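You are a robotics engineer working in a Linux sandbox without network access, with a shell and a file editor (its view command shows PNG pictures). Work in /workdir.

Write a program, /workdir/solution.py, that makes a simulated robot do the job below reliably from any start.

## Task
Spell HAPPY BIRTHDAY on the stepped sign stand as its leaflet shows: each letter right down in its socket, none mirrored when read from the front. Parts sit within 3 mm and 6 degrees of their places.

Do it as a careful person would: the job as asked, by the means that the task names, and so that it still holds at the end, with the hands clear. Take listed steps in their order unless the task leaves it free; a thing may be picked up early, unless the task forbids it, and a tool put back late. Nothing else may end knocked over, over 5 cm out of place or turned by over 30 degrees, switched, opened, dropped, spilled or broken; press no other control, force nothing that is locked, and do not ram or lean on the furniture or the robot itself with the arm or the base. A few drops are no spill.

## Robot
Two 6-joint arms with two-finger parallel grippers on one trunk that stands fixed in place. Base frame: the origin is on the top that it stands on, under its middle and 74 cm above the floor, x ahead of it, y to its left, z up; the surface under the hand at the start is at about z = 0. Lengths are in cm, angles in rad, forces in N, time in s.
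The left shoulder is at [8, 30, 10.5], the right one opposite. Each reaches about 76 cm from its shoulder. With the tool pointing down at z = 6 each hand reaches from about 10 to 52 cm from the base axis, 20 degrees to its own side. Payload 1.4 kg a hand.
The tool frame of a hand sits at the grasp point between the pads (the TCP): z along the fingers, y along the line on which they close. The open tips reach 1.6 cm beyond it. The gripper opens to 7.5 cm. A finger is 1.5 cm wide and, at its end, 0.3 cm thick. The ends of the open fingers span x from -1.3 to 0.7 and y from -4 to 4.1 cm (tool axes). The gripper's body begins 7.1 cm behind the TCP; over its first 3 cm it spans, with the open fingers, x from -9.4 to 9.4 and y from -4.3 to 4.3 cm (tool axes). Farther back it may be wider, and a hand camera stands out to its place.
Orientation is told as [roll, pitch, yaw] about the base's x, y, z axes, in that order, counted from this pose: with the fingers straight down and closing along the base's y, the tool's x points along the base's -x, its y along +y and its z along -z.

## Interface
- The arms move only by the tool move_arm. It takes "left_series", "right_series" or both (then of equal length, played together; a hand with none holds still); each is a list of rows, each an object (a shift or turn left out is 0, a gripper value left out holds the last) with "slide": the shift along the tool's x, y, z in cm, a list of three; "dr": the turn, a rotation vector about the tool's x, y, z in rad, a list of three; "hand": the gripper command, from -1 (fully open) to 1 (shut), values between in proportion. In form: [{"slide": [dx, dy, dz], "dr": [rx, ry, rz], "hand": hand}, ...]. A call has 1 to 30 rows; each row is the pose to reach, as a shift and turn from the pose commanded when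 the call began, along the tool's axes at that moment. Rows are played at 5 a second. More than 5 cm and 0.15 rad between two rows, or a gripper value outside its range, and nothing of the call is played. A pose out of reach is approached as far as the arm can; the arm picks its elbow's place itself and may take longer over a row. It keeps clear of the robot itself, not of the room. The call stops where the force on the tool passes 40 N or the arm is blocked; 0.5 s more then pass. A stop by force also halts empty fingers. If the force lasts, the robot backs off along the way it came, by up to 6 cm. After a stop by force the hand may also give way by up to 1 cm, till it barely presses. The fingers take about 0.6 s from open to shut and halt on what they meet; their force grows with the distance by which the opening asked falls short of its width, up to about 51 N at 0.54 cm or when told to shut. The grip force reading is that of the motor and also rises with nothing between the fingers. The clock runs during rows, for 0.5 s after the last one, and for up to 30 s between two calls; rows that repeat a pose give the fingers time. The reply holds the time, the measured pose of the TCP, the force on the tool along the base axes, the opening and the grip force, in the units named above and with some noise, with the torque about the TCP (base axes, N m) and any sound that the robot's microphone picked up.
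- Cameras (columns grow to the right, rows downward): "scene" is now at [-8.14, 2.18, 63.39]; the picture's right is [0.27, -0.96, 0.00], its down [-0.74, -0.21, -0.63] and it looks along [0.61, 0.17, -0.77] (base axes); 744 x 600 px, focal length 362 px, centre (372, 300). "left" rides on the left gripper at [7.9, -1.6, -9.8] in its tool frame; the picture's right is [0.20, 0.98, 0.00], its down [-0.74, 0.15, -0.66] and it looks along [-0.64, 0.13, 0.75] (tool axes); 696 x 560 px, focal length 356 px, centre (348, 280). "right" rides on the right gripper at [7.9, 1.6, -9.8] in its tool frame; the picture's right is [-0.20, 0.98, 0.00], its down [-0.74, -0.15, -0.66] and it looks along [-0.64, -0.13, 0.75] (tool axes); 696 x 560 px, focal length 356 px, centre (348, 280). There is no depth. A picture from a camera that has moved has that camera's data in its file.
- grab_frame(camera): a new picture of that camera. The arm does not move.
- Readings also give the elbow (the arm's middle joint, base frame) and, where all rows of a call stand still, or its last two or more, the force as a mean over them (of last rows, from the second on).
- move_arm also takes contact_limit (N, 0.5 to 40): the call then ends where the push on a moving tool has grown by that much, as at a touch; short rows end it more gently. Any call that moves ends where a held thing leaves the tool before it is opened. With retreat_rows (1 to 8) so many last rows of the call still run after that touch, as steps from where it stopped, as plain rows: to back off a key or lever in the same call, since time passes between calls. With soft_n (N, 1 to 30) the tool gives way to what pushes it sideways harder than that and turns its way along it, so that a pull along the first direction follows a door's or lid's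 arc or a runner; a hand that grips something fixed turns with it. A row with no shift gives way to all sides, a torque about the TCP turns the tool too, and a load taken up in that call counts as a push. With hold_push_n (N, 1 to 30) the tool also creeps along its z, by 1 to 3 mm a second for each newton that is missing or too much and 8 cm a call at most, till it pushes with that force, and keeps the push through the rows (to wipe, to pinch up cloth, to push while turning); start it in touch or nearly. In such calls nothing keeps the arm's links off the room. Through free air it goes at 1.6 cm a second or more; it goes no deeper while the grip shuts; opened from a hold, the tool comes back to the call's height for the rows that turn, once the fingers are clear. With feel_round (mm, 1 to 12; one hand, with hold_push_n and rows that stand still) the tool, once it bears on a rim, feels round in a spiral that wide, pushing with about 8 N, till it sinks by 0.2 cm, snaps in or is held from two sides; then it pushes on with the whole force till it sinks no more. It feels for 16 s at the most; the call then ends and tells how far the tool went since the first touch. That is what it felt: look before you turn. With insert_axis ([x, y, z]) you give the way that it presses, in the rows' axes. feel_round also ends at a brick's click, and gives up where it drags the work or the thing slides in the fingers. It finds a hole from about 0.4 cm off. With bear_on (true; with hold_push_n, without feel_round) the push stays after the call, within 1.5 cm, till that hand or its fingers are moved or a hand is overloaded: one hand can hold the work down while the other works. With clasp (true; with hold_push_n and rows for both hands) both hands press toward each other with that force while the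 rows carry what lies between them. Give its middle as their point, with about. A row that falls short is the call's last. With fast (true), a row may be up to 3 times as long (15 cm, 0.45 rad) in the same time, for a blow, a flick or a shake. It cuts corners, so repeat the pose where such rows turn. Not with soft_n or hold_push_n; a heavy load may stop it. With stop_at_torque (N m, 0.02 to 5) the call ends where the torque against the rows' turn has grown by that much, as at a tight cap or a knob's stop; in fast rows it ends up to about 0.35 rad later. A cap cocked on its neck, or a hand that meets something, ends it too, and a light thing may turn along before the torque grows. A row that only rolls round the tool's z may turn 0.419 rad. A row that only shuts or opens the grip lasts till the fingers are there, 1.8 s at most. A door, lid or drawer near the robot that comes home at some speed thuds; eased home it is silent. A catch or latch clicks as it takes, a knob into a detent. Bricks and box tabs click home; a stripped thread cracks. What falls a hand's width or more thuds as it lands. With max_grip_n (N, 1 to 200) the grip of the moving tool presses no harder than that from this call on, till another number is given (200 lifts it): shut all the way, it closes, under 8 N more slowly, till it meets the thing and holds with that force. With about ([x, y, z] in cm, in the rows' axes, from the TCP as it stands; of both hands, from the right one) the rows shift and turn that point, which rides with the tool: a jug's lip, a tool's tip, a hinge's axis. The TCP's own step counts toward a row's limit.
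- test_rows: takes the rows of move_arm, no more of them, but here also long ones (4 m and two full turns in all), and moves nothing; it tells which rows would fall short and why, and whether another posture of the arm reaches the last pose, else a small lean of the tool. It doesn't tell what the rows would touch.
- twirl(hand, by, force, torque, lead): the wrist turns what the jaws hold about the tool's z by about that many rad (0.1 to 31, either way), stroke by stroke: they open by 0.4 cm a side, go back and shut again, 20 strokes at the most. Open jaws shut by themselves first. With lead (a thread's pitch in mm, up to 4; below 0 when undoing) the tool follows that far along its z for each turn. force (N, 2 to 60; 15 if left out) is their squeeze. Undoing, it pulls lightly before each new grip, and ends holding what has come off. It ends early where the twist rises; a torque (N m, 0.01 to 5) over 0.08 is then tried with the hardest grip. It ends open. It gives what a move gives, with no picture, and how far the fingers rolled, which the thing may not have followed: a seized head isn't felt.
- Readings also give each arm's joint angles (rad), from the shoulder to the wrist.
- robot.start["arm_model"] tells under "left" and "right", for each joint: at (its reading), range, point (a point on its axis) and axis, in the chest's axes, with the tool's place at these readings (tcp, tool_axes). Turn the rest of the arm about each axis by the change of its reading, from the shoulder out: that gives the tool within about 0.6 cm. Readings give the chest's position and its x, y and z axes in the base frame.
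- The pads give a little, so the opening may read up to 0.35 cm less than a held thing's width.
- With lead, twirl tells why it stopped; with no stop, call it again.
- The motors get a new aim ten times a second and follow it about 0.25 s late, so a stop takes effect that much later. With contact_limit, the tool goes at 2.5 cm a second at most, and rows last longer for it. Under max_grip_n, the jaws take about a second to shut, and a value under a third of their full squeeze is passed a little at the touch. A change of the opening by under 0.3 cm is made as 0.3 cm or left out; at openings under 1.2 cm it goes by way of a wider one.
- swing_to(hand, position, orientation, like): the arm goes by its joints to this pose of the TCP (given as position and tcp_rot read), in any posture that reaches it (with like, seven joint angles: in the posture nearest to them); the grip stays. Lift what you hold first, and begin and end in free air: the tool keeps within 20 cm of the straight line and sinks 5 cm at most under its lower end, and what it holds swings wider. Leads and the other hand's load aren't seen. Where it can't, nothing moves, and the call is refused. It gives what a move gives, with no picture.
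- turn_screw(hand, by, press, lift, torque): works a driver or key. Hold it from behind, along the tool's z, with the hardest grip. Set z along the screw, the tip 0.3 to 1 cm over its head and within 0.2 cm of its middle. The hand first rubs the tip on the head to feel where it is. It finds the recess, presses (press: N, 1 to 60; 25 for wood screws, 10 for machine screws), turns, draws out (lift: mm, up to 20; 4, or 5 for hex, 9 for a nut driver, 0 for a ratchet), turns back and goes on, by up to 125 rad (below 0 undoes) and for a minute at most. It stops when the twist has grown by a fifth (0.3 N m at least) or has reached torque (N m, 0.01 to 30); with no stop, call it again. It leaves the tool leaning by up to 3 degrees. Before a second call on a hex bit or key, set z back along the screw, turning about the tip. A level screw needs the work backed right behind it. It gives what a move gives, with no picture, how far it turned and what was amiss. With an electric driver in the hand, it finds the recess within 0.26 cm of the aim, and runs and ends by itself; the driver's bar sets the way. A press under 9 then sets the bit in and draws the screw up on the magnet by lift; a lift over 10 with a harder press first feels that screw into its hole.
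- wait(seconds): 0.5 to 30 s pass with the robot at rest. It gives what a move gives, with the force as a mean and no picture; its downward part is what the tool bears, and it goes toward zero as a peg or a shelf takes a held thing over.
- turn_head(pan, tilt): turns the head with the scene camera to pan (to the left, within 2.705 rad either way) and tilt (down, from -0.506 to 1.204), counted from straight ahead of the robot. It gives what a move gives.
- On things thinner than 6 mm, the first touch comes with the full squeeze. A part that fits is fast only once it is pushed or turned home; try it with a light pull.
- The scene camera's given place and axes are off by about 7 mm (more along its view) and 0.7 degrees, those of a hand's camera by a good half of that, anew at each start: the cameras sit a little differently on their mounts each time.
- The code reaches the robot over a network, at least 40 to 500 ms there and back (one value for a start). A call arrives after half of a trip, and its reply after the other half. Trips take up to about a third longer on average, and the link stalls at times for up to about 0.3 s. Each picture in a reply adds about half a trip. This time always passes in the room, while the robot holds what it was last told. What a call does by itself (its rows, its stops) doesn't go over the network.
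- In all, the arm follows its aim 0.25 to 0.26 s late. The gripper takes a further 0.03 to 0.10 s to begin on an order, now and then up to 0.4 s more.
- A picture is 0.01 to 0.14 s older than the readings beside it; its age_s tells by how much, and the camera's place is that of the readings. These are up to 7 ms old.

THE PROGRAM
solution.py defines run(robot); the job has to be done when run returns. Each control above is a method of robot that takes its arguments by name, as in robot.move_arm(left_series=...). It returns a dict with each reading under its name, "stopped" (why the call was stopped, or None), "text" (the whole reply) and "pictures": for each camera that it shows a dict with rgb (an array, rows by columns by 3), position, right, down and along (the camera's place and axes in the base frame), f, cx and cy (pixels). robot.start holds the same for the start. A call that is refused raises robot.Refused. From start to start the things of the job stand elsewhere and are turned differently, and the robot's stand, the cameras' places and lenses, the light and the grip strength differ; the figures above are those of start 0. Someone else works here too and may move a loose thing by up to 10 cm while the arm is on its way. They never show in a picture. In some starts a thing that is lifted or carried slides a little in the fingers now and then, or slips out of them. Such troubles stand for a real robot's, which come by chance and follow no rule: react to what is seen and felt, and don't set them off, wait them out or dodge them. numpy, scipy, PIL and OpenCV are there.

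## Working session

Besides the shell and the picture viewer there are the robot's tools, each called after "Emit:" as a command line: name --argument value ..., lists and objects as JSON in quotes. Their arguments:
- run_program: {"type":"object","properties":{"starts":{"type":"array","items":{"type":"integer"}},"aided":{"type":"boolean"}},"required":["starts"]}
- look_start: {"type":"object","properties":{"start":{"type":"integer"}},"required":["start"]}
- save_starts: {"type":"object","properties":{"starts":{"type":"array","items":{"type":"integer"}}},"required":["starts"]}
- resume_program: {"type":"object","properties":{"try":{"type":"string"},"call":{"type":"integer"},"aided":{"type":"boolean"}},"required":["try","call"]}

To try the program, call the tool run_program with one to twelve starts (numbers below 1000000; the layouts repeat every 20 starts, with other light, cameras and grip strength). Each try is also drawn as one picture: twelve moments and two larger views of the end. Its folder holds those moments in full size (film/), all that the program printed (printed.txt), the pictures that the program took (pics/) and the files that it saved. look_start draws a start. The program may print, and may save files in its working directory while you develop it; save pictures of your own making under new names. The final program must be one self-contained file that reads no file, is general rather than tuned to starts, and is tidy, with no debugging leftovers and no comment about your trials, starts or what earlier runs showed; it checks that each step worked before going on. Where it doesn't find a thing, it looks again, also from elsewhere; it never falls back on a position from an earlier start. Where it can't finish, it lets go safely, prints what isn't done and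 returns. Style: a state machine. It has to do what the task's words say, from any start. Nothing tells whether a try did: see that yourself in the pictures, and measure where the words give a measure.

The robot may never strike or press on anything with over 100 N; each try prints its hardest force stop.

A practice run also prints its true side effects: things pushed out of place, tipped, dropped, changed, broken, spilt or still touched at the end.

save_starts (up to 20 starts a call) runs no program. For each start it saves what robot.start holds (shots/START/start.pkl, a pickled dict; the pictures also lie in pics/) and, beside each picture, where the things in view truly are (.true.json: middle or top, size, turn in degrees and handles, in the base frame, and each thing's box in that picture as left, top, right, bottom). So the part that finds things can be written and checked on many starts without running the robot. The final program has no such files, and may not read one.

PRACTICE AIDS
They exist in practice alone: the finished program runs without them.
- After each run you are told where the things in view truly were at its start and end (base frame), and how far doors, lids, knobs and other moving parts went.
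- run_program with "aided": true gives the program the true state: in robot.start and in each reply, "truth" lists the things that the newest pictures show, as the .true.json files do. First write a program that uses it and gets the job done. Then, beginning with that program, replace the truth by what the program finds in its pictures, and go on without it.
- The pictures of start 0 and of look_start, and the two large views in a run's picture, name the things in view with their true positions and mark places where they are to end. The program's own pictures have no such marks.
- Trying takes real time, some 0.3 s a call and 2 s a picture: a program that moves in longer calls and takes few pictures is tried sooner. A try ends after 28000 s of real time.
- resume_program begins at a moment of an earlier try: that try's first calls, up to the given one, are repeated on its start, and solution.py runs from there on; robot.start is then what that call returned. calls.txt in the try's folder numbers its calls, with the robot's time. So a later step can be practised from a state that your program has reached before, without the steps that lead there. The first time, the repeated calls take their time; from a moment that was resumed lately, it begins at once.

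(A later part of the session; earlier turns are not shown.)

Emit:
run_program --starts '[305,310,311,312,313,314,315,316,317,318,319]'

```text
start 305: the program ran to its end; ended at 1028 s after 443 calls; force stops 0; side effects: none; picture: runs/030_start305/film.png
truly, at the start (base frame, cm): birthday sign stand middle [35.3, 16.1, 3.4], turned -88.0 degrees; capital h sign letter middle [25.1, 6.5, 2.5], turned -81.0 degrees; capital p sign letter middle [42.9, -4.2, 2.5], turned -152.0 degrees; capital p sign letter middle [43.5, 37.3, 2.5], turned -69.0 degrees; capital y sign letter middle [24.3, 28.4, 2.5], turned 116.0 degrees; capital b sign letter middle [36.0, -4.0, 2.5], turned -4.0 degrees; capital i sign letter middle [32.9, 36.5, 2.5], turned 121.0 degrees; capital r sign letter middle [23.9, 16.9, 2.5], turned -48.0 degrees; capital t sign letter middle [19.3, 8.0, 2.5], turned -95.0 degrees; capital h sign letter middle [23.0, -2.8, 2.5], turned 179.0 degrees; capital d sign letter middle [23.1, 35.2, 2.5], turned 134.0 degrees; capital a sign letter middle [24.2, -11.5, 2.5], turned 145.0 degrees; capital y sign letter middle [36.6, 47.3, 2.5], turned -48.0 degrees; screen panel middle [42.0, -27.0, 2.0], turned -90.0 degrees; eraser bar middle [33.0, -27.0, 2.8], turned 0.0 degrees; parts rest middle [35.0, -27.0, 1.0], turned -90.0 degrees
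truly, at the end (base frame, cm): birthday sign stand middle [35.3, 16.1, 3.4], turned -88.0 degrees; capital h sign letter middle [38.3, 24.3, 8.5], turned -88.0 degrees; capital p sign letter middle [38.8, 12.3, 8.5], turned -88.0 degrees; capital p sign letter middle [38.6, 16.3, 8.5], turned -88.0 degrees; capital y sign letter middle [39.0, 8.3, 8.5], turned 92.0 degrees; capital b sign letter middle [32.3, 30.0, 3.9], turned -88.0 degrees; capital i sign letter middle [32.4, 26.0, 3.9], turned 92.0 degrees; capital r sign letter middle [32.6, 22.0, 3.9], turned -88.0 degrees; capital t sign letter middle [32.8, 18.0, 3.9], turned -88.0 degrees; capital h sign letter middle [32.9, 14.0, 3.9], turned 92.0 degrees; capital d sign letter middle [33.1, 10.1, 3.9], turned -88.0 degrees; capital a sign letter middle [38.5, 20.3, 8.5], turned 92.0 degrees; capital y sign letter middle [36.6, 47.3, 2.5], turned -48.0 degrees; drawing board case middle [30.7, -49.0, 1.0], turned -90.0 degrees
Not done. Not in their sockets: A (place 12), Y (place 13)
calls 443 pictures 76 cpu 78

start 310: the program did not end by itself; ended at 133 s after 71 calls; force stops 0; side effects: none; picture: runs/030_start310/film.png
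truly, at the start (base frame, cm): birthday sign stand middle [38.1, 9.1, 3.4], turned -86.0 degrees; capital h sign letter middle [20.5, -2.3, 2.5], turned -113.0 degrees; capital a sign letter middle [25.6, 39.1, 2.5], turned 116.0 degrees; capital p sign letter middle [45.3, -14.2, 2.5], turned -144.0 degrees; capital p sign letter middle [37.8, 31.2, 2.5], turned -41.0 degrees; capital y sign letter middle [17.5, 4.0, 2.5], turned 2.0 degrees; capital b sign letter middle [21.6, -8.4, 2.5], turned -76.0 degrees; capital i sign letter middle [28.8, 31.3, 2.5], turned -54.0 degrees; capital r sign letter middle [26.7, 5.7, 2.5], turned -13.0 degrees; capital t sign letter middle [21.1, 9.0, 2.5], turned -161.0 degrees; capital h sign letter middle [35.0, -21.8, 2.5], turned 24.0 degrees; capital d sign letter middle [28.5, 19.3, 2.5], turned 89.0 degrees; capital a sign letter middle [28.5, -21.9, 2.5], turned 151.0 degrees; capital y sign letter middle [39.7, 38.8, 2.5], turned -100.0 degrees; screen panel middle [42.0, -37.0, 2.0], turned -90.0 degrees; eraser bar middle [33.0, -37.0, 2.8], turned 0.0 degrees
truly, at the end (base frame, cm): birthday sign stand middle [38.1, 9.1, 3.4], turned -86.0 degrees; capital h sign letter middle [20.5, -2.3, 2.5], turned -113.0 degrees; capital a sign letter middle [25.6, 39.1, 2.5], turned 116.0 degrees; capital p sign letter middle [45.3, -14.2, 2.5], turned -144.0 degrees; capital p sign letter middle [37.8, 31.2, 2.5], turned -41.0 degrees; capital y sign letter middle [17.5, 4.0, 2.5], turned 2.0 degrees; capital b sign letter middle [21.6, -8.4, 2.5], turned -76.0 degrees; capital i sign letter middle [28.8, 31.3, 2.5], turned -54.0 degrees; capital r sign letter middle [26.7, 5.7, 2.5], turned -13.0 degrees; capital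 t sign letter middle [21.1, 9.0, 2.5], turned -161.0 degrees; capital h sign letter middle [35.0, -21.8, 2.5], turned 24.0 degrees; capital d sign letter middle [28.5, 19.3, 2.5], turned 89.0 degrees; capital a sign letter middle [28.5, -21.9, 2.5], turned 151.0 degrees; capital y sign letter middle [39.7, 38.8, 2.5], turned -100.0 degrees; drawing stylus middle [25.9, -37.0, 2.1], turned -90.0 degrees

start 311: the program ran to its end; ended at 997 s after 572 calls; force stops 0; side effects: none; picture: runs/030_start311/film.png
truly, at the start (base frame, cm): birthday sign stand middle [36.9, -0.3, 3.4], turned -91.0 degrees; capital h sign letter middle [20.2, -15.1, 2.5], turned -110.0 degrees; capital a sign letter middle [32.3, 33.7, 2.5], turned 61.0 degrees; capital p sign letter middle [44.3, -20.2, 2.5], turned -179.0 degrees; capital p sign letter middle [54.2, 17.7, 2.5], turned -67.0 degrees; capital y sign letter middle [22.3, 7.2, 2.5], turned -18.0 degrees; capital b sign letter middle [30.2, -20.3, 2.5], turned -94.0 degrees; capital i sign letter middle [19.3, 17.2, 2.5], turned 151.0 degrees; capital r sign letter middle [26.7, -7.8, 2.5], turned -137.0 degrees; capital t sign letter middle [18.7, -0.3, 2.5], turned -148.0 degrees; capital h sign letter middle [36.8, -25.4, 2.5], turned 97.0 degrees; capital d sign letter middle [36.8, 26.6, 2.5], turned 75.0 degrees; capital a sign letter middle [14.9, -12.8, 2.5], turned -102.0 degrees; capital y sign letter middle [45.4, 36.4, 2.5], turned -178.0 degrees; screen panel middle [42.0, -42.0, 2.0], turned -90.0 degrees; parts rest middle [35.0, -42.0, 1.0], turned -90.0 degrees
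truly, at the end (base frame, cm): birthday sign stand middle [36.9, -0.3, 3.4], turned -91.0 degrees; capital h sign letter middle [40.4, 7.6, 8.5], turned -91.0 degrees; capital a sign letter middle [34.2, -10.3, 3.9], turned -91.0 degrees; capital p sign letter middle [40.2, -0.4, 8.5], turned -91.0 degrees; capital p sign letter middle [40.1, -4.4, 8.5], turned -91.0 degrees; capital y sign letter middle [40.0, -8.4, 8.5], turned -91.0 degrees; capital b sign letter middle [34.7, 13.7, 3.9], turned -92.0 degrees; capital i sign letter middle [34.6, 9.7, 3.9], turned 89.0 degrees; capital r sign letter middle [34.5, 5.7, 3.9], turned -91.0 degrees; capital t sign letter middle [34.5, 1.7, 3.9], turned -91.0 degrees; capital h sign letter middle [34.4, -2.3, 3.9], turned 88.0 degrees; capital d sign letter middle [34.3, -6.3, 3.9], turned -91.0 degrees; capital a sign letter middle [40.3, 3.6, 8.5], turned -91.0 degrees; capital y sign letter middle [34.1, -14.3, 3.9], turned 89.0 degrees; drawing stylus middle [25.9, -42.0, 2.1], turned -90.0 degrees
HAPPY BIRTHDAY stands on the sign.
calls 572 pictures 91 cpu 92

start 312: the program ran to its end; ended at 1227 s after 625 calls; force stops 0; side effects: none; picture: runs/030_start312/film.png
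truly, at the start (base frame, cm): birthday sign stand middle [42.6, 21.7, 3.4], turned -95.0 degrees; capital h sign letter middle [28.5, 9.0, 2.5], turned -93.0 degrees; capital a sign letter middle [25.5, 39.1, 2.5], turned -110.0 degrees; capital p sign letter middle [46.8, 0.1, 2.5], turned -160.0 degrees; capital p sign letter middle [40.8, 48.8, 2.5], turned -27.0 degrees; capital y sign letter middle [27.8, 29.8, 2.5], turned -7.0 degrees; capital b sign letter middle [36.5, 0.2, 2.5], turned -107.0 degrees; capital i sign letter middle [32.3, 47.2, 2.5], turned 115.0 degrees; capital r sign letter middle [26.8, 25.3, 2.5], turned -9.0 degrees; capital t sign letter middle [25.7, 14.7, 2.5], turned -129.0 degrees; capital h sign letter middle [53.4, -6.9, 2.5], turned -81.0 degrees; capital d sign letter middle [38.6, 43.4, 2.5], turned 58.0 degrees; capital a sign letter middle [41.7, -5.0, 2.5], turned 166.0 degrees; capital y sign letter middle [52.7, 51.8, 2.5], turned -39.0 degrees; eraser bar middle [38.0, -22.0, 2.8], turned 0.0 degrees; parts rest middle [40.0, -22.0, 1.0], turned -90.0 degrees
truly, at the end (base frame, cm): birthday sign stand middle [42.6, 21.7, 3.4], turned -95.0 degrees; capital h sign letter middle [46.6, 29.4, 8.5], turned 85.0 degrees; capital a sign letter middle [46.2, 25.4, 8.5], turned 85.0 degrees; capital p sign letter middle [45.6, 17.4, 8.5], turned -94.0 degrees; capital p sign letter middle [45.9, 21.4, 8.5], turned -95.0 degrees; capital y sign letter middle [45.3, 13.4, 8.5], turned -95.0 degrees; capital b sign letter middle [41.4, 35.9, 3.9], turned -95.0 degrees; capital i sign letter middle [41.0, 31.9, 3.9], turned 85.0 degrees; capital r sign letter middle [40.6, 27.9, 3.9], turned -94.0 degrees; capital t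 sign letter middle [40.4, 23.9, 3.9], turned 85.0 degrees; capital h sign letter middle [40.0, 19.9, 3.9], turned 85.0 degrees; capital d sign letter middle [39.6, 16.0, 3.9], turned -94.0 degrees; capital a sign letter middle [39.3, 12.0, 3.9], turned -94.0 degrees; capital y sign letter middle [39.0, 7.9, 3.9], turned -95.0 degrees
HAPPY BIRTHDAY stands on the sign.
calls 625 pictures 98 cpu 100

start 313: the program did not end by itself; ended at 125 s after 66 calls; force stops 0; side effects: none; picture: runs/030_start313/film.png
truly, at the start (base frame, cm): birthday sign stand middle [45.4, 4.0, 3.4], turned -94.0 degrees; capital h sign letter middle [35.2, -1.8, 2.5], turned -80.0 degrees; capital a sign letter middle [32.5, 38.3, 2.5], turned 78.0 degrees; capital p sign letter middle [55.8, -18.4, 2.5], turned -154.0 degrees; capital p sign letter middle [34.3, 23.9, 2.5], turned -129.0 degrees; capital y sign letter middle [31.9, 18.9, 2.5], turned 6.0 degrees; capital b sign letter middle [42.6, -17.3, 2.5], turned -174.0 degrees; capital i sign letter middle [39.4, 32.1, 2.5], turned 122.0 degrees; capital r sign letter middle [32.3, 8.8, 2.5], turned -49.0 degrees; capital t sign letter middle [26.1, 1.6, 2.5], turned 142.0 degrees; capital h sign letter middle [45.4, -26.4, 2.5], turned -117.0 degrees; capital d sign letter middle [32.9, 29.4, 2.5], turned -46.0 degrees; capital a sign letter middle [24.8, -8.4, 2.5], turned -178.0 degrees; capital y sign letter middle [38.1, 41.2, 2.5], turned -96.0 degrees; eraser bar middle [38.0, -37.0, 2.8], turned 0.0 degrees; parts rest middle [40.0, -37.0, 1.0], turned -90.0 degrees
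truly, at the end (base frame, cm): birthday sign stand middle [45.4, 4.0, 3.4], turned -94.0 degrees; capital h sign letter middle [35.2, -1.8, 2.5], turned -80.0 degrees; capital a sign letter middle [32.5, 38.3, 2.5], turned 78.0 degrees; capital p sign letter middle [55.8, -18.4, 2.5], turned -154.0 degrees; capital p sign letter middle [34.3, 23.9, 2.5], turned -129.0 degrees; capital y sign letter middle [31.9, 18.9, 2.5], turned 6.0 degrees; capital b sign letter middle [42.6, -17.3, 2.5], turned -174.0 degrees; capital i sign letter middle [39.4, 32.1, 2.5], turned 122.0 degrees; capital r sign letter middle [32.3, 8.8, 2.5], turned -49.0 degrees; capital t sign letter middle [26.1, 1.6, 2.5], turned 142.0 degrees; capital h sign letter middle [45.4, -26.4, 2.5], turned -117.0 degrees; capital d sign letter middle [32.9, 29.4, 2.5], turned -46.0 degrees; capital a sign letter middle [24.8, -8.4, 2.5], turned -178.0 degrees; capital y sign letter middle [38.1, 41.2, 2.5], turned -96.0 degrees

start 314: the program did not end by itself; ended at 139 s after 66 calls; force stops 0; side effects: none; picture: runs/030_start314/film.png
truly, at the start (base frame, cm): birthday sign stand middle [37.8, 18.3, 3.4], turned -87.0 degrees; capital h sign letter middle [23.9, 0.4, 2.5], turned -75.0 degrees; capital a sign letter middle [29.0, 48.1, 2.5], turned 86.0 degrees; capital p sign letter middle [40.0, -6.6, 2.5], turned -101.0 degrees; capital p sign letter middle [44.1, 40.5, 2.5], turned -72.0 degrees; capital y sign letter middle [24.0, 27.9, 2.5], turned -149.0 degrees; capital b sign letter middle [31.6, -6.9, 2.5], turned -75.0 degrees; capital i sign letter middle [31.4, 41.1, 2.5], turned 96.0 degrees; capital r sign letter middle [26.1, 15.8,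 2.5], turned -163.0 degrees; capital t sign letter middle [21.9, 6.7, 2.5], turned -144.0 degrees; capital h sign letter middle [32.2, -15.2, 2.5], turned -58.0 degrees; capital d sign letter middle [20.1, 36.6, 2.5], turned 119.0 degrees; capital a sign letter middle [24.0, -14.0, 2.5], turned -29.0 degrees; capital y sign letter middle [37.7, 45.1, 2.5], turned -59.0 degrees; screen panel middle [42.0, -27.0, 2.0], turned -90.0 degrees; eraser bar middle [33.0, -27.0, 2.8], turned 0.0 degrees
truly, at the end (base frame, cm): birthday sign stand middle [37.8, 18.3, 3.4], turned -87.0 degrees; capital h sign letter middle [23.9, 0.4, 2.5], turned -75.0 degrees; capital p sign letter middle [40.0, -6.6, 2.5], turned -101.0 degrees; capital p sign letter middle [44.1, 40.5, 2.5], turned -72.0 degrees; capital y sign letter middle [24.0, 27.9, 2.5], turned -149.0 degrees; capital b sign letter middle [31.6, -6.9, 2.5], turned -75.0 degrees; capital i sign letter middle [31.4, 41.1, 2.5], turned 96.0 degrees; capital r sign letter middle [26.1, 15.8, 2.5], turned -163.0 degrees; capital t sign letter middle [21.9, 6.7, 2.5], turned -144.0 degrees; capital h sign letter middle [32.2, -15.2, 2.5], turned -58.0 degrees; capital d sign letter middle [20.1, 36.6, 2.5], turned 119.0 degrees; capital a sign letter middle [24.0, -14.0, 2.5], turned -29.0 degrees; capital y sign letter middle [37.7, 45.1, 2.5], turned -59.0 degrees

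start 315: the program did not end by itself; ended at 135 s after 66 calls; force stops 0; side effects: none; picture: runs/030_start315/film.png
truly, at the start (base frame, cm): birthday sign stand middle [41.0, 8.4, 3.4], turned -92.0 degrees; capital h sign letter middle [29.0, -9.2, 2.5], turned -104.0 degrees; capital a sign letter middle [19.1, 26.1, 2.5], turned 48.0 degrees; capital p sign letter middle [41.7, -11.8, 2.5], turned 173.0 degrees; capital p sign letter middle [41.6, 33.2, 2.5], turned 130.0 degrees; capital y sign letter middle [24.4, 13.1, 2.5], turned -9.0 degrees; capital b sign letter middle [34.4, -17.1, 2.5], turned -20.0 degrees; capital i sign letter middle [32.7, 32.9, 2.5], turned 129.0 degrees; capital r sign letter middle [31.4, 0.8, 2.5], turned -103.0 degrees; capital t sign letter middle [19.9, 3.9, 2.5], turned -104.0 degrees; capital h sign letter middle [44.3, -23.9, 2.5], turned -113.0 degrees; capital d sign letter middle [29.4, 23.5, 2.5], turned 38.0 degrees; capital a sign letter middle [24.2, -8.0, 2.5], turned -94.0 degrees; capital y sign letter middle [42.4, 38.9, 2.5], turned 56.0 degrees; screen panel middle [42.0, -37.0, 2.0], turned -90.0 degrees; eraser bar middle [33.0, -37.0, 2.8], turned 0.0 degrees
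truly, at the end (base frame, cm): birthday sign stand middle [41.0, 8.4, 3.4], turned -92.0 degrees; capital h sign letter middle [29.0, -9.2, 2.5], turned -104.0 degrees; capital a sign letter middle [19.1, 26.1, 2.5], turned 48.0 degrees; capital p sign letter middle [41.7, -11.8, 2.5], turned 173.0 degrees; capital p sign letter middle [41.6, 33.2, 2.5], turned 130.0 degrees; capital y sign letter middle [24.4, 13.1, 2.5], turned -9.0 degrees; capital b sign letter middle [34.4, -17.1, 2.5], turned -20.0 degrees; capital i sign letter middle [32.7, 32.9, 2.5], turned 129.0 degrees; capital r sign letter middle [31.4, 0.8, 2.5], turned -103.0 degrees; capital t sign letter middle [19.9, 3.9, 2.5], turned -104.0 degrees; capital h sign letter middle [44.3, -23.9, 2.5], turned -113.0 degrees; capital d sign letter middle [29.4, 23.5, 2.5], turned 38.0 degrees; capital a sign letter middle [24.2, -8.0, 2.5], turned -94.0 degrees; capital y sign letter middle [42.4, 38.9, 2.5], turned 56.0 degrees

start 316: the program ran to its end; ended at 988 s after 570 calls; force stops 0; side effects: none; picture: runs/030_start316/film.png
truly, at the start (base frame, cm): birthday sign stand middle [40.8, 13.0, 3.4], turned -91.0 degrees; capital h sign letter middle [30.1, -10.6, 2.5], turned -96.0 degrees; capital a sign letter middle [25.6, 37.6, 2.5], turned 56.0 degrees; capital p sign letter middle [34.5, -17.7, 2.5], turned 88.0 degrees; capital p sign letter middle [50.8, 35.9, 2.5], turned -31.0 degrees; capital y sign letter middle [22.2, 22.9, 2.5], turned -177.0 degrees; capital b sign letter middle [37.1, -8.3, 2.5], turned -96.0 degrees; capital i sign letter middle [34.5, 33.7, 2.5], turned 121.0 degrees; capital r sign letter middle [25.0, 12.1, 2.5],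 turned 130.0 degrees; capital t sign letter middle [31.0, -2.9, 2.5], turned -96.0 degrees; capital h sign letter middle [46.8, -19.3, 2.5], turned -89.0 degrees; capital d sign letter middle [22.6, 32.0, 2.5], turned 12.0 degrees; capital a sign letter middle [23.0, -12.1, 2.5], turned -179.0 degrees; capital y sign letter middle [36.7, 43.4, 2.5], turned -44.0 degrees; screen panel middle [42.0, -32.0, 2.0], turned -90.0 degrees; eraser bar middle [33.0, -32.0, 2.8], turned 0.0 degrees
truly, at the end (base frame, cm): birthday sign stand middle [40.8, 13.0, 3.4], turned -91.0 degrees; capital h sign letter middle [44.2, 20.9, 8.5], turned -91.0 degrees; capital a sign letter middle [44.1, 16.9, 8.5], turned -91.0 degrees; capital p sign letter middle [44.0, 8.9, 8.5], turned -91.0 degrees; capital p sign letter middle [44.1, 12.9, 8.5], turned -91.0 degrees; capital y sign letter middle [43.9, 4.9, 8.5], turned 89.0 degrees; capital b sign letter middle [38.5, 27.0, 3.9], turned -91.0 degrees; capital i sign letter middle [38.4, 23.0, 3.9], turned -91.0 degrees; capital r sign letter middle [38.4, 19.0, 3.9], turned -91.0 degrees; capital t sign letter middle [38.3, 15.0, 3.9], turned -91.0 degrees; capital h sign letter middle [38.2, 11.1, 3.9], turned 89.0 degrees; capital d sign letter middle [38.2, 7.0, 3.9], turned -91.0 degrees; capital a sign letter middle [38.1, 3.0, 3.9], turned -91.0 degrees; capital y sign letter middle [38.0, -1.0, 3.9], turned -91.0 degrees
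HAPPY BIRTHDAY stands on the sign.
calls 570 pictures 90 cpu 92

start 317: the program ran to its end; ended at 1378 s after 711 calls; force stops 0; side effects: none; picture: runs/030_start317/film.png
truly, at the start (base frame, cm): birthday sign stand middle [42.4, 13.2, 3.4], turned -91.0 degrees; capital h sign letter middle [17.4, 4.9, 2.5], turned -54.0 degrees; capital a sign letter middle [22.4, 35.0, 2.5], turned 68.0 degrees; capital p sign letter middle [40.2, -15.6, 2.5], turned -64.0 degrees; capital p sign letter middle [44.6, 36.5, 2.5], turned -44.0 degrees; capital y sign letter middle [33.1, 25.4, 2.5], turned 80.0 degrees; capital b sign letter middle [39.7, -8.9, 2.5], turned -123.0 degrees; capital i sign letter middle [36.3, 36.4, 2.5], turned 113.0 degrees; capital r sign letter middle [30.5, 11.3, 2.5], turned 162.0 degrees; capital t sign letter middle [27.7, 2.5, 2.5], turned 152.0 degrees; capital h sign letter middle [43.0, -21.3, 2.5], turned -96.0 degrees; capital d sign letter middle [19.5, 18.4, 2.5], turned 68.0 degrees; capital a sign letter middle [31.3, -5.6, 2.5], turned 143.0 degrees; capital y sign letter middle [45.5, 42.9, 2.5], turned 71.0 degrees; eraser bar middle [38.0, -32.0, 2.8], turned 0.0 degrees; parts rest middle [40.0, -32.0, 1.0], turned -90.0 degrees
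truly, at the end (base frame, cm): birthday sign stand middle [42.4, 13.1, 3.4], turned -91.0 degrees; capital h sign letter middle [45.9, 21.1, 8.5], turned -91.0 degrees; capital a sign letter middle [45.8, 17.1, 8.5], turned -91.0 degrees; capital p sign letter middle [45.6, 9.1, 8.5], turned -91.0 degrees; capital p sign letter middle [45.7, 13.1, 8.5], turned -91.0 degrees; capital y sign letter middle [39.7, -0.8, 3.9], turned -90.0 degrees; capital b sign letter middle [40.2, 27.2, 3.9], turned -91.0 degrees; capital i sign letter middle [40.1, 23.2, 3.9], turned 89.0 degrees; capital r sign letter middle [40.0, 19.2, 3.9], turned -91.0 degrees; capital t sign letter middle [39.9, 15.2, 3.9], turned 89.0 degrees; capital h sign letter middle [39.9, 11.2, 3.9], turned 88.0 degrees; capital d sign letter middle [39.8, 7.2, 3.9], turned -91.0 degrees; capital a sign letter middle [39.8, 3.2, 3.9], turned -91.0 degrees; capital y sign letter middle [45.6, 5.1, 8.5], turned -91.0 degrees
HAPPY BIRTHDAY stands on the sign.
calls 711 pictures 111 cpu 104

start 318: the program ran to its end; ended at 1165 s after 606 calls; force stops 0; side effects: none; picture: runs/030_start318/film.png
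truly, at the start (base frame, cm): birthday sign stand middle [42.1, 20.3, 3.4], turned -92.0 degrees; capital h sign letter middle [20.9, 6.9, 2.5], turned -69.0 degrees; capital a sign letter middle [33.9, 50.1, 2.5], turned 92.0 degrees; capital p sign letter middle [44.2, -3.8, 2.5], turned 168.0 degrees; capital p sign letter middle [43.8, 44.4, 2.5], turned -94.0 degrees; capital y sign letter middle [26.4, 31.2, 2.5], turned 23.0 degrees; capital b sign letter middle [27.4, 9.7, 2.5], turned -72.0 degrees; capital i sign letter middle [38.4, 43.9, 2.5], turned 86.0 degrees; capital r sign letter middle [26.0, 19.7, 2.5], turned -1.0 degrees; capital t sign letter middle [32.0, 10.1, 2.5], turned -7.0 degrees; capital h sign letter middle [47.4, -9.7, 2.5], turned 157.0 degrees; capital d sign letter middle [25.9, 26.4, 2.5], turned 156.0 degrees; capital a sign letter middle [37.9, -10.4, 2.5], turned 179.0 degrees; capital y sign letter middle [54.9, 45.6, 2.5], turned 19.0 degrees; eraser bar middle [38.0, -22.0, 2.8], turned 0.0 degrees; parts rest middle [40.0, -22.0, 1.0], turned -90.0 degrees
truly, at the end (base frame, cm): birthday sign stand middle [42.1, 20.3, 3.4], turned -93.0 degrees; capital h sign letter middle [45.7, 28.2, 8.5], turned -92.0 degrees; capital a sign letter middle [45.6, 24.1, 8.5], turned -92.0 degrees; capital p sign letter middle [45.2, 16.2, 8.5], turned -92.0 degrees; capital p sign letter middle [45.4, 20.2, 8.5], turned -93.0 degrees; capital y sign letter middle [39.0, 6.4, 3.9], turned -92.0 degrees; capital b sign letter middle [40.2, 34.4, 3.9], turned -92.0 degrees; capital i sign letter middle [40.1, 30.4, 3.9], turned 87.0 degrees; capital r sign letter middle [39.8, 26.4, 3.9], turned -93.0 degrees; capital t sign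 letter middle [39.7, 22.4, 3.9], turned 87.0 degrees; capital h sign letter middle [39.5, 18.4, 3.9], turned 87.0 degrees; capital d sign letter middle [39.3, 14.4, 3.9], turned -92.0 degrees; capital a sign letter middle [39.1, 10.4, 3.9], turned -93.0 degrees; capital y sign letter middle [45.0, 12.2, 8.5], turned -92.0 degrees
HAPPY BIRTHDAY stands on the sign.
calls 606 pictures 95 cpu 94

start 319: the program ran to its end; ended at 1723 s after 826 calls; force stops 0; side effects: none; picture: runs/030_start319/film.png
truly, at the start (base frame, cm): birthday sign stand middle [43.5, 23.2, 3.4], turned -94.0 degrees; capital h sign letter middle [32.8, 1.5, 2.5], turned -44.0 degrees; capital a sign letter middle [31.0, 45.6, 2.5], turned -66.0 degrees; capital p sign letter middle [41.9, -6.2, 2.5], turned -159.0 degrees; capital p sign letter middle [49.7, 44.7, 2.5], turned -49.0 degrees; capital y sign letter middle [30.0, 30.8, 2.5], turned 17.0 degrees; capital b sign letter middle [42.7, -0.8, 2.5], turned -133.0 degrees; capital i sign letter middle [42.5, 45.8, 2.5], turned 83.0 degrees; capital r sign letter middle [27.0, 19.9, 2.5], turned -60.0 degrees; capital t sign letter middle [24.5, 14.5, 2.5], turned -112.0 degrees; capital h sign letter middle [41.4, -11.0, 2.5], turned -81.0 degrees; capital d sign letter middle [23.8, 39.4, 2.5], turned -55.0 degrees; capital a sign letter middle [31.6, 6.9, 2.5], turned 148.0 degrees; capital y sign letter middle [45.4, 52.3, 2.5], turned -83.0 degrees; eraser bar middle [38.0, -22.0, 2.8], turned 0.0 degrees; parts rest middle [40.0, -22.0, 1.0], turned -90.0 degrees
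truly, at the end (base frame, cm): birthday sign stand middle [43.3, 19.2, 3.4], turned -94.0 degrees; capital h sign letter middle [47.1, 27.0, 8.5], turned 87.0 degrees; capital a sign letter middle [46.9, 23.0, 8.5], turned 86.0 degrees; capital p sign letter middle [46.1, 11.1, 8.5], turned -93.0 degrees; capital p sign letter middle [46.4, 15.0, 8.5], turned -93.0 degrees; capital y sign letter middle [45.7, 6.8, 2.5], turned -92.0 degrees; capital b sign letter middle [25.6, -3.2, 2.5], turned -65.0 degrees; capital i sign letter middle [42.5, 45.8, 2.5], turned 83.0 degrees; capital r sign letter middle [27.0, 19.9, 2.5], turned -60.0 degrees; capital t sign letter middle [24.5, 14.5, 2.5], turned -112.0 degrees; capital h sign letter middle [41.4, -11.0, 2.5], turned -81.0 degrees; capital a sign letter middle [31.6, 6.9, 2.5], turned 148.0 degrees; capital y sign letter middle [49.6, 6.4, 0.9], turned 85.0 degrees
Not done. Not in their sockets: Y (place 5), B (place 6), I (place 7), R (place 8), T (place 9), H (place 10), D (place 11), A (place 12), Y (place 13)
calls 826 pictures 173 cpu 189
```

```bash
cd /workdir; for s in 310 313 314 315; do echo == $s; cat runs/030_start$s/printed.txt | tail -3; tail -2 runs/030_start$s/notes.txt; tail -1 runs/030_start$s/calls.txt; ls runs/030_start$s; done; free -m; for s in 305 319; do echo == $s; grep -E "STOP|halted|moved in|MOVED|FAILED|gone|not shown|changed|divert|search|calibration|examine|no way|locate|errand" runs/030_start$s/notes.txt | cut -c1-170 | head -70; done
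```

```text
== 310
[64]   head 399 0.925 0.008
[71]   head 634 0.916 0.002
71 133.1 s grab_frame
calls.txt
film
film.png
notes.txt
pics
printed.txt
solution.py
== 313
[61]   head found None
[66]   head 634 0.929 0.009
66 125.0 s grab_frame
calls.txt
film
film.png
notes.txt
pics
printed.txt
solution.py
== 314
[61]   head 630 0.914 0.003
[66]   head 630 0.913 0.002
66 138.6 s grab_frame
calls.txt
film
film.png
notes.txt
pics
printed.txt
solution.py
== 315
[61]   head 630 0.925 0.004
[66]   head 630 0.929 0.001
66 134.3 s grab_frame
calls.txt
film
film.png
notes.txt
pics
printed.txt
solution.py
               total        used        free      shared  buff/cache   available
Mem:            3984         402        2949          13         874        3581
Swap:              0           0           0
== 305
[7] locate 578 0.917 [-264.041   16.074    0.894    0.005   -0.012   -1.528]
[66] calibration 16 16 2 (np.float64(2.758417717599187), np.float64(0.00866703560272674))
[67] search [] 13 0 0
[67] errand 0 H left 3 0 0.002 0.993
[98] errand 1 A left 10 1 0.402 0.99
[122] errand 2 P left 3 2 0.402 0.384
[154] errand 3 P right 13 3 0.459 0.486
[189] errand 4 Y left 10 4 0.402 0.91
[221] errand 5 B left 4 5 0.056 0.475
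[255] errand 6 I left 17 6 0.954 0.3
[287] errand 7 R left 17 7 1.354 0.434
[315] errand 8 T left 24 8 1.354 1.0
[347] errand 9 H left 24 9 1.354 0.926
[380] errand 10 D left 16 10 1.453 0.324
[414] no way 11 [array([[ 0.493, -0.87 , -0.001, 11.97 ],
[420] search [] 2 1 0
[420] no way 11 [array([[ 0.506, -0.863,  0.002, 11.803],
[427] search [] 2 1 0
[427] no way 11 [array([[ 0.513, -0.859,  0.002, 11.811],
[434] search [] 2 1 0
[434] no way 11 [array([[ 0.507, -0.862,  0.002, 11.791],
[441] search [] 2 1 0
[441] no way 11 [array([[ 0.506, -0.863,  0.002, 11.797],
== 319
[7] locate 565 0.9 [-257.291   23.543    0.089   -0.007    0.005   -1.64 ]
[65] calibration 16 16 2 (np.float64(4.022679885930443), np.float64(0.009513907784366666))
[66] search [] 13 0 0
[66] errand 0 H left 9 0 1.557 1.0
[97] errand 1 A left 3 1 1.735 0.934
[129] errand 2 P left 5 2 1.291 0.648
[130] moved in pick
[134] locate 477 0.869 [ 0.023 -0.041  0.028  0.002 -0.001 -0.003]
[134] errand 2 P left 5 2 1.112 0.648
[137] pick: changed True (np.float64(3.808886546802668), np.float64(0.02014145870922974))
[137] errand 2 P left 5 2 1.112 0.648
[172] errand 3 P right 10 None 3.182 0.632
[200] errand 3 P left 4 3 1.18 0.632
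[227] errand 4 Y left 5 4 1.148 0.992
[232] pick: changed True (np.float64(4.392116435924291), np.float64(0.01447586087849808))
[232] errand 4 Y left 5 4 1.148 0.992
[252] moved in carry
[256] locate 366 0.78 [ 0.015  0.003 -0.05   0.005  0.002 -0.003]
[300] examine Y 3 3 [49.678  6.798  0.988] 0.938 0.936 [ 0.003  0.995 -0.103]
[300] search [] 11 2 0
[300] errand 4 Y left 12 4 1.154 0.987
[305] gone H [47.547 37.833  2.529] 0.0 33.973
[317] moved in carry
[321] locate 366 0.78 [ 0.026 -0.023 -0.026  0.003  0.002 -0.004]
[373] examine Y 3 3 [45.111  6.003  4.375] 0.049 0.055 [-0.082 -0.954 -0.29 ]
[379] examine Y 4 3 [45.111  6.003  4.375] 0.049 0.055 [-0.082 -0.954 -0.29 ]
[427] examine Y 4 3 [44.985  7.092  3.807] 0.015 0.016 [ 0.167 -0.927 -0.335]
[478] search ['Y'] 8 6 18
[478] errand 4 B right 79 None 4.6 0.312
[506] no way 4 [array([[ 0.078,  0.102,  0.992, 47.173],
[526] examine Y 3 3 [49.653  6.596  1.232] 0.852 0.909 [ 0.    -0.995 -0.097]
[529] gone T [24.762 10.741  2.517] 0.0 30.549
[540] examine Y 3 3 [45.591  7.391  3.439] 0.0 0.0 [-0.543 -0.282  0.791]
[546] examine Y 4 3 [45.591  7.391  3.439] 0.0 0.0 [-0.543 -0.282  0.791]
[564] examine Y 3 3 [45.368  6.462  4.231] 0.061 0.056 [-0.355  0.932 -0.074]
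[567] examine Y 4 4 [45.187  7.38   4.262] 0.012 0.002 [ 0.605 -0.682 -0.411]
[622] examine Y 3 3 [45.061  6.976  3.995] 0.0 0.0 [ 0.821 -0.571  0.022]
[625] examine Y 4 4 [45.016  7.154  3.99 ] 0.0 0.013 [-0.686  0.712 -0.151]
[655] search ['Y'] 8 7 18
[655] no way 4 [array([[-0.091, -0.096,  0.991, 47.149],
[678] gone B [26.135 -6.952  2.519] 0.0 39.192
[678] gone T [24.753 10.725  2.52 ] 0.0 32.602
[678] examine Y 4 3 [49.546  6.561  1.093] 0.815 0.187 [ 0.014 -0.996 -0.09 ]
[681] gone R [27.274 16.122  2.513] 0.0 27.506
[696] examine Y 3 3 [45.916  6.3    4.304] 0.01 0.024 [-0.591 -0.783  0.193]
[699] examine Y 4 4 [46.282  6.487  4.175] 0.011 0.047 [-0.555 -0.783  0.28 ]
[716] examine Y 4 3 [45.721  8.029  3.093] 0.0 0.0 [-0.797  0.388  0.462]
[732] examine Y 4 3 [45.402  7.614  3.634] 0.0 0.0 [ 0.322 -0.946 -0.023]
[738] gone H [48.613 38.248  2.527] 0.0 29.787
[762] examine Y 3 3 [45.102  6.939  3.885] 0.0 0.0 [ 0.806 -0.59   0.045]
[765] examine Y 4 4 [44.913  7.003  4.104] 0.004 0.012 [ 0.53  -0.703 -0.474]
[824] search ['Y'] 8 7 18
[824] no way 4 [array([[-0.089, -0.091,  0.992, 47.04 ],
```

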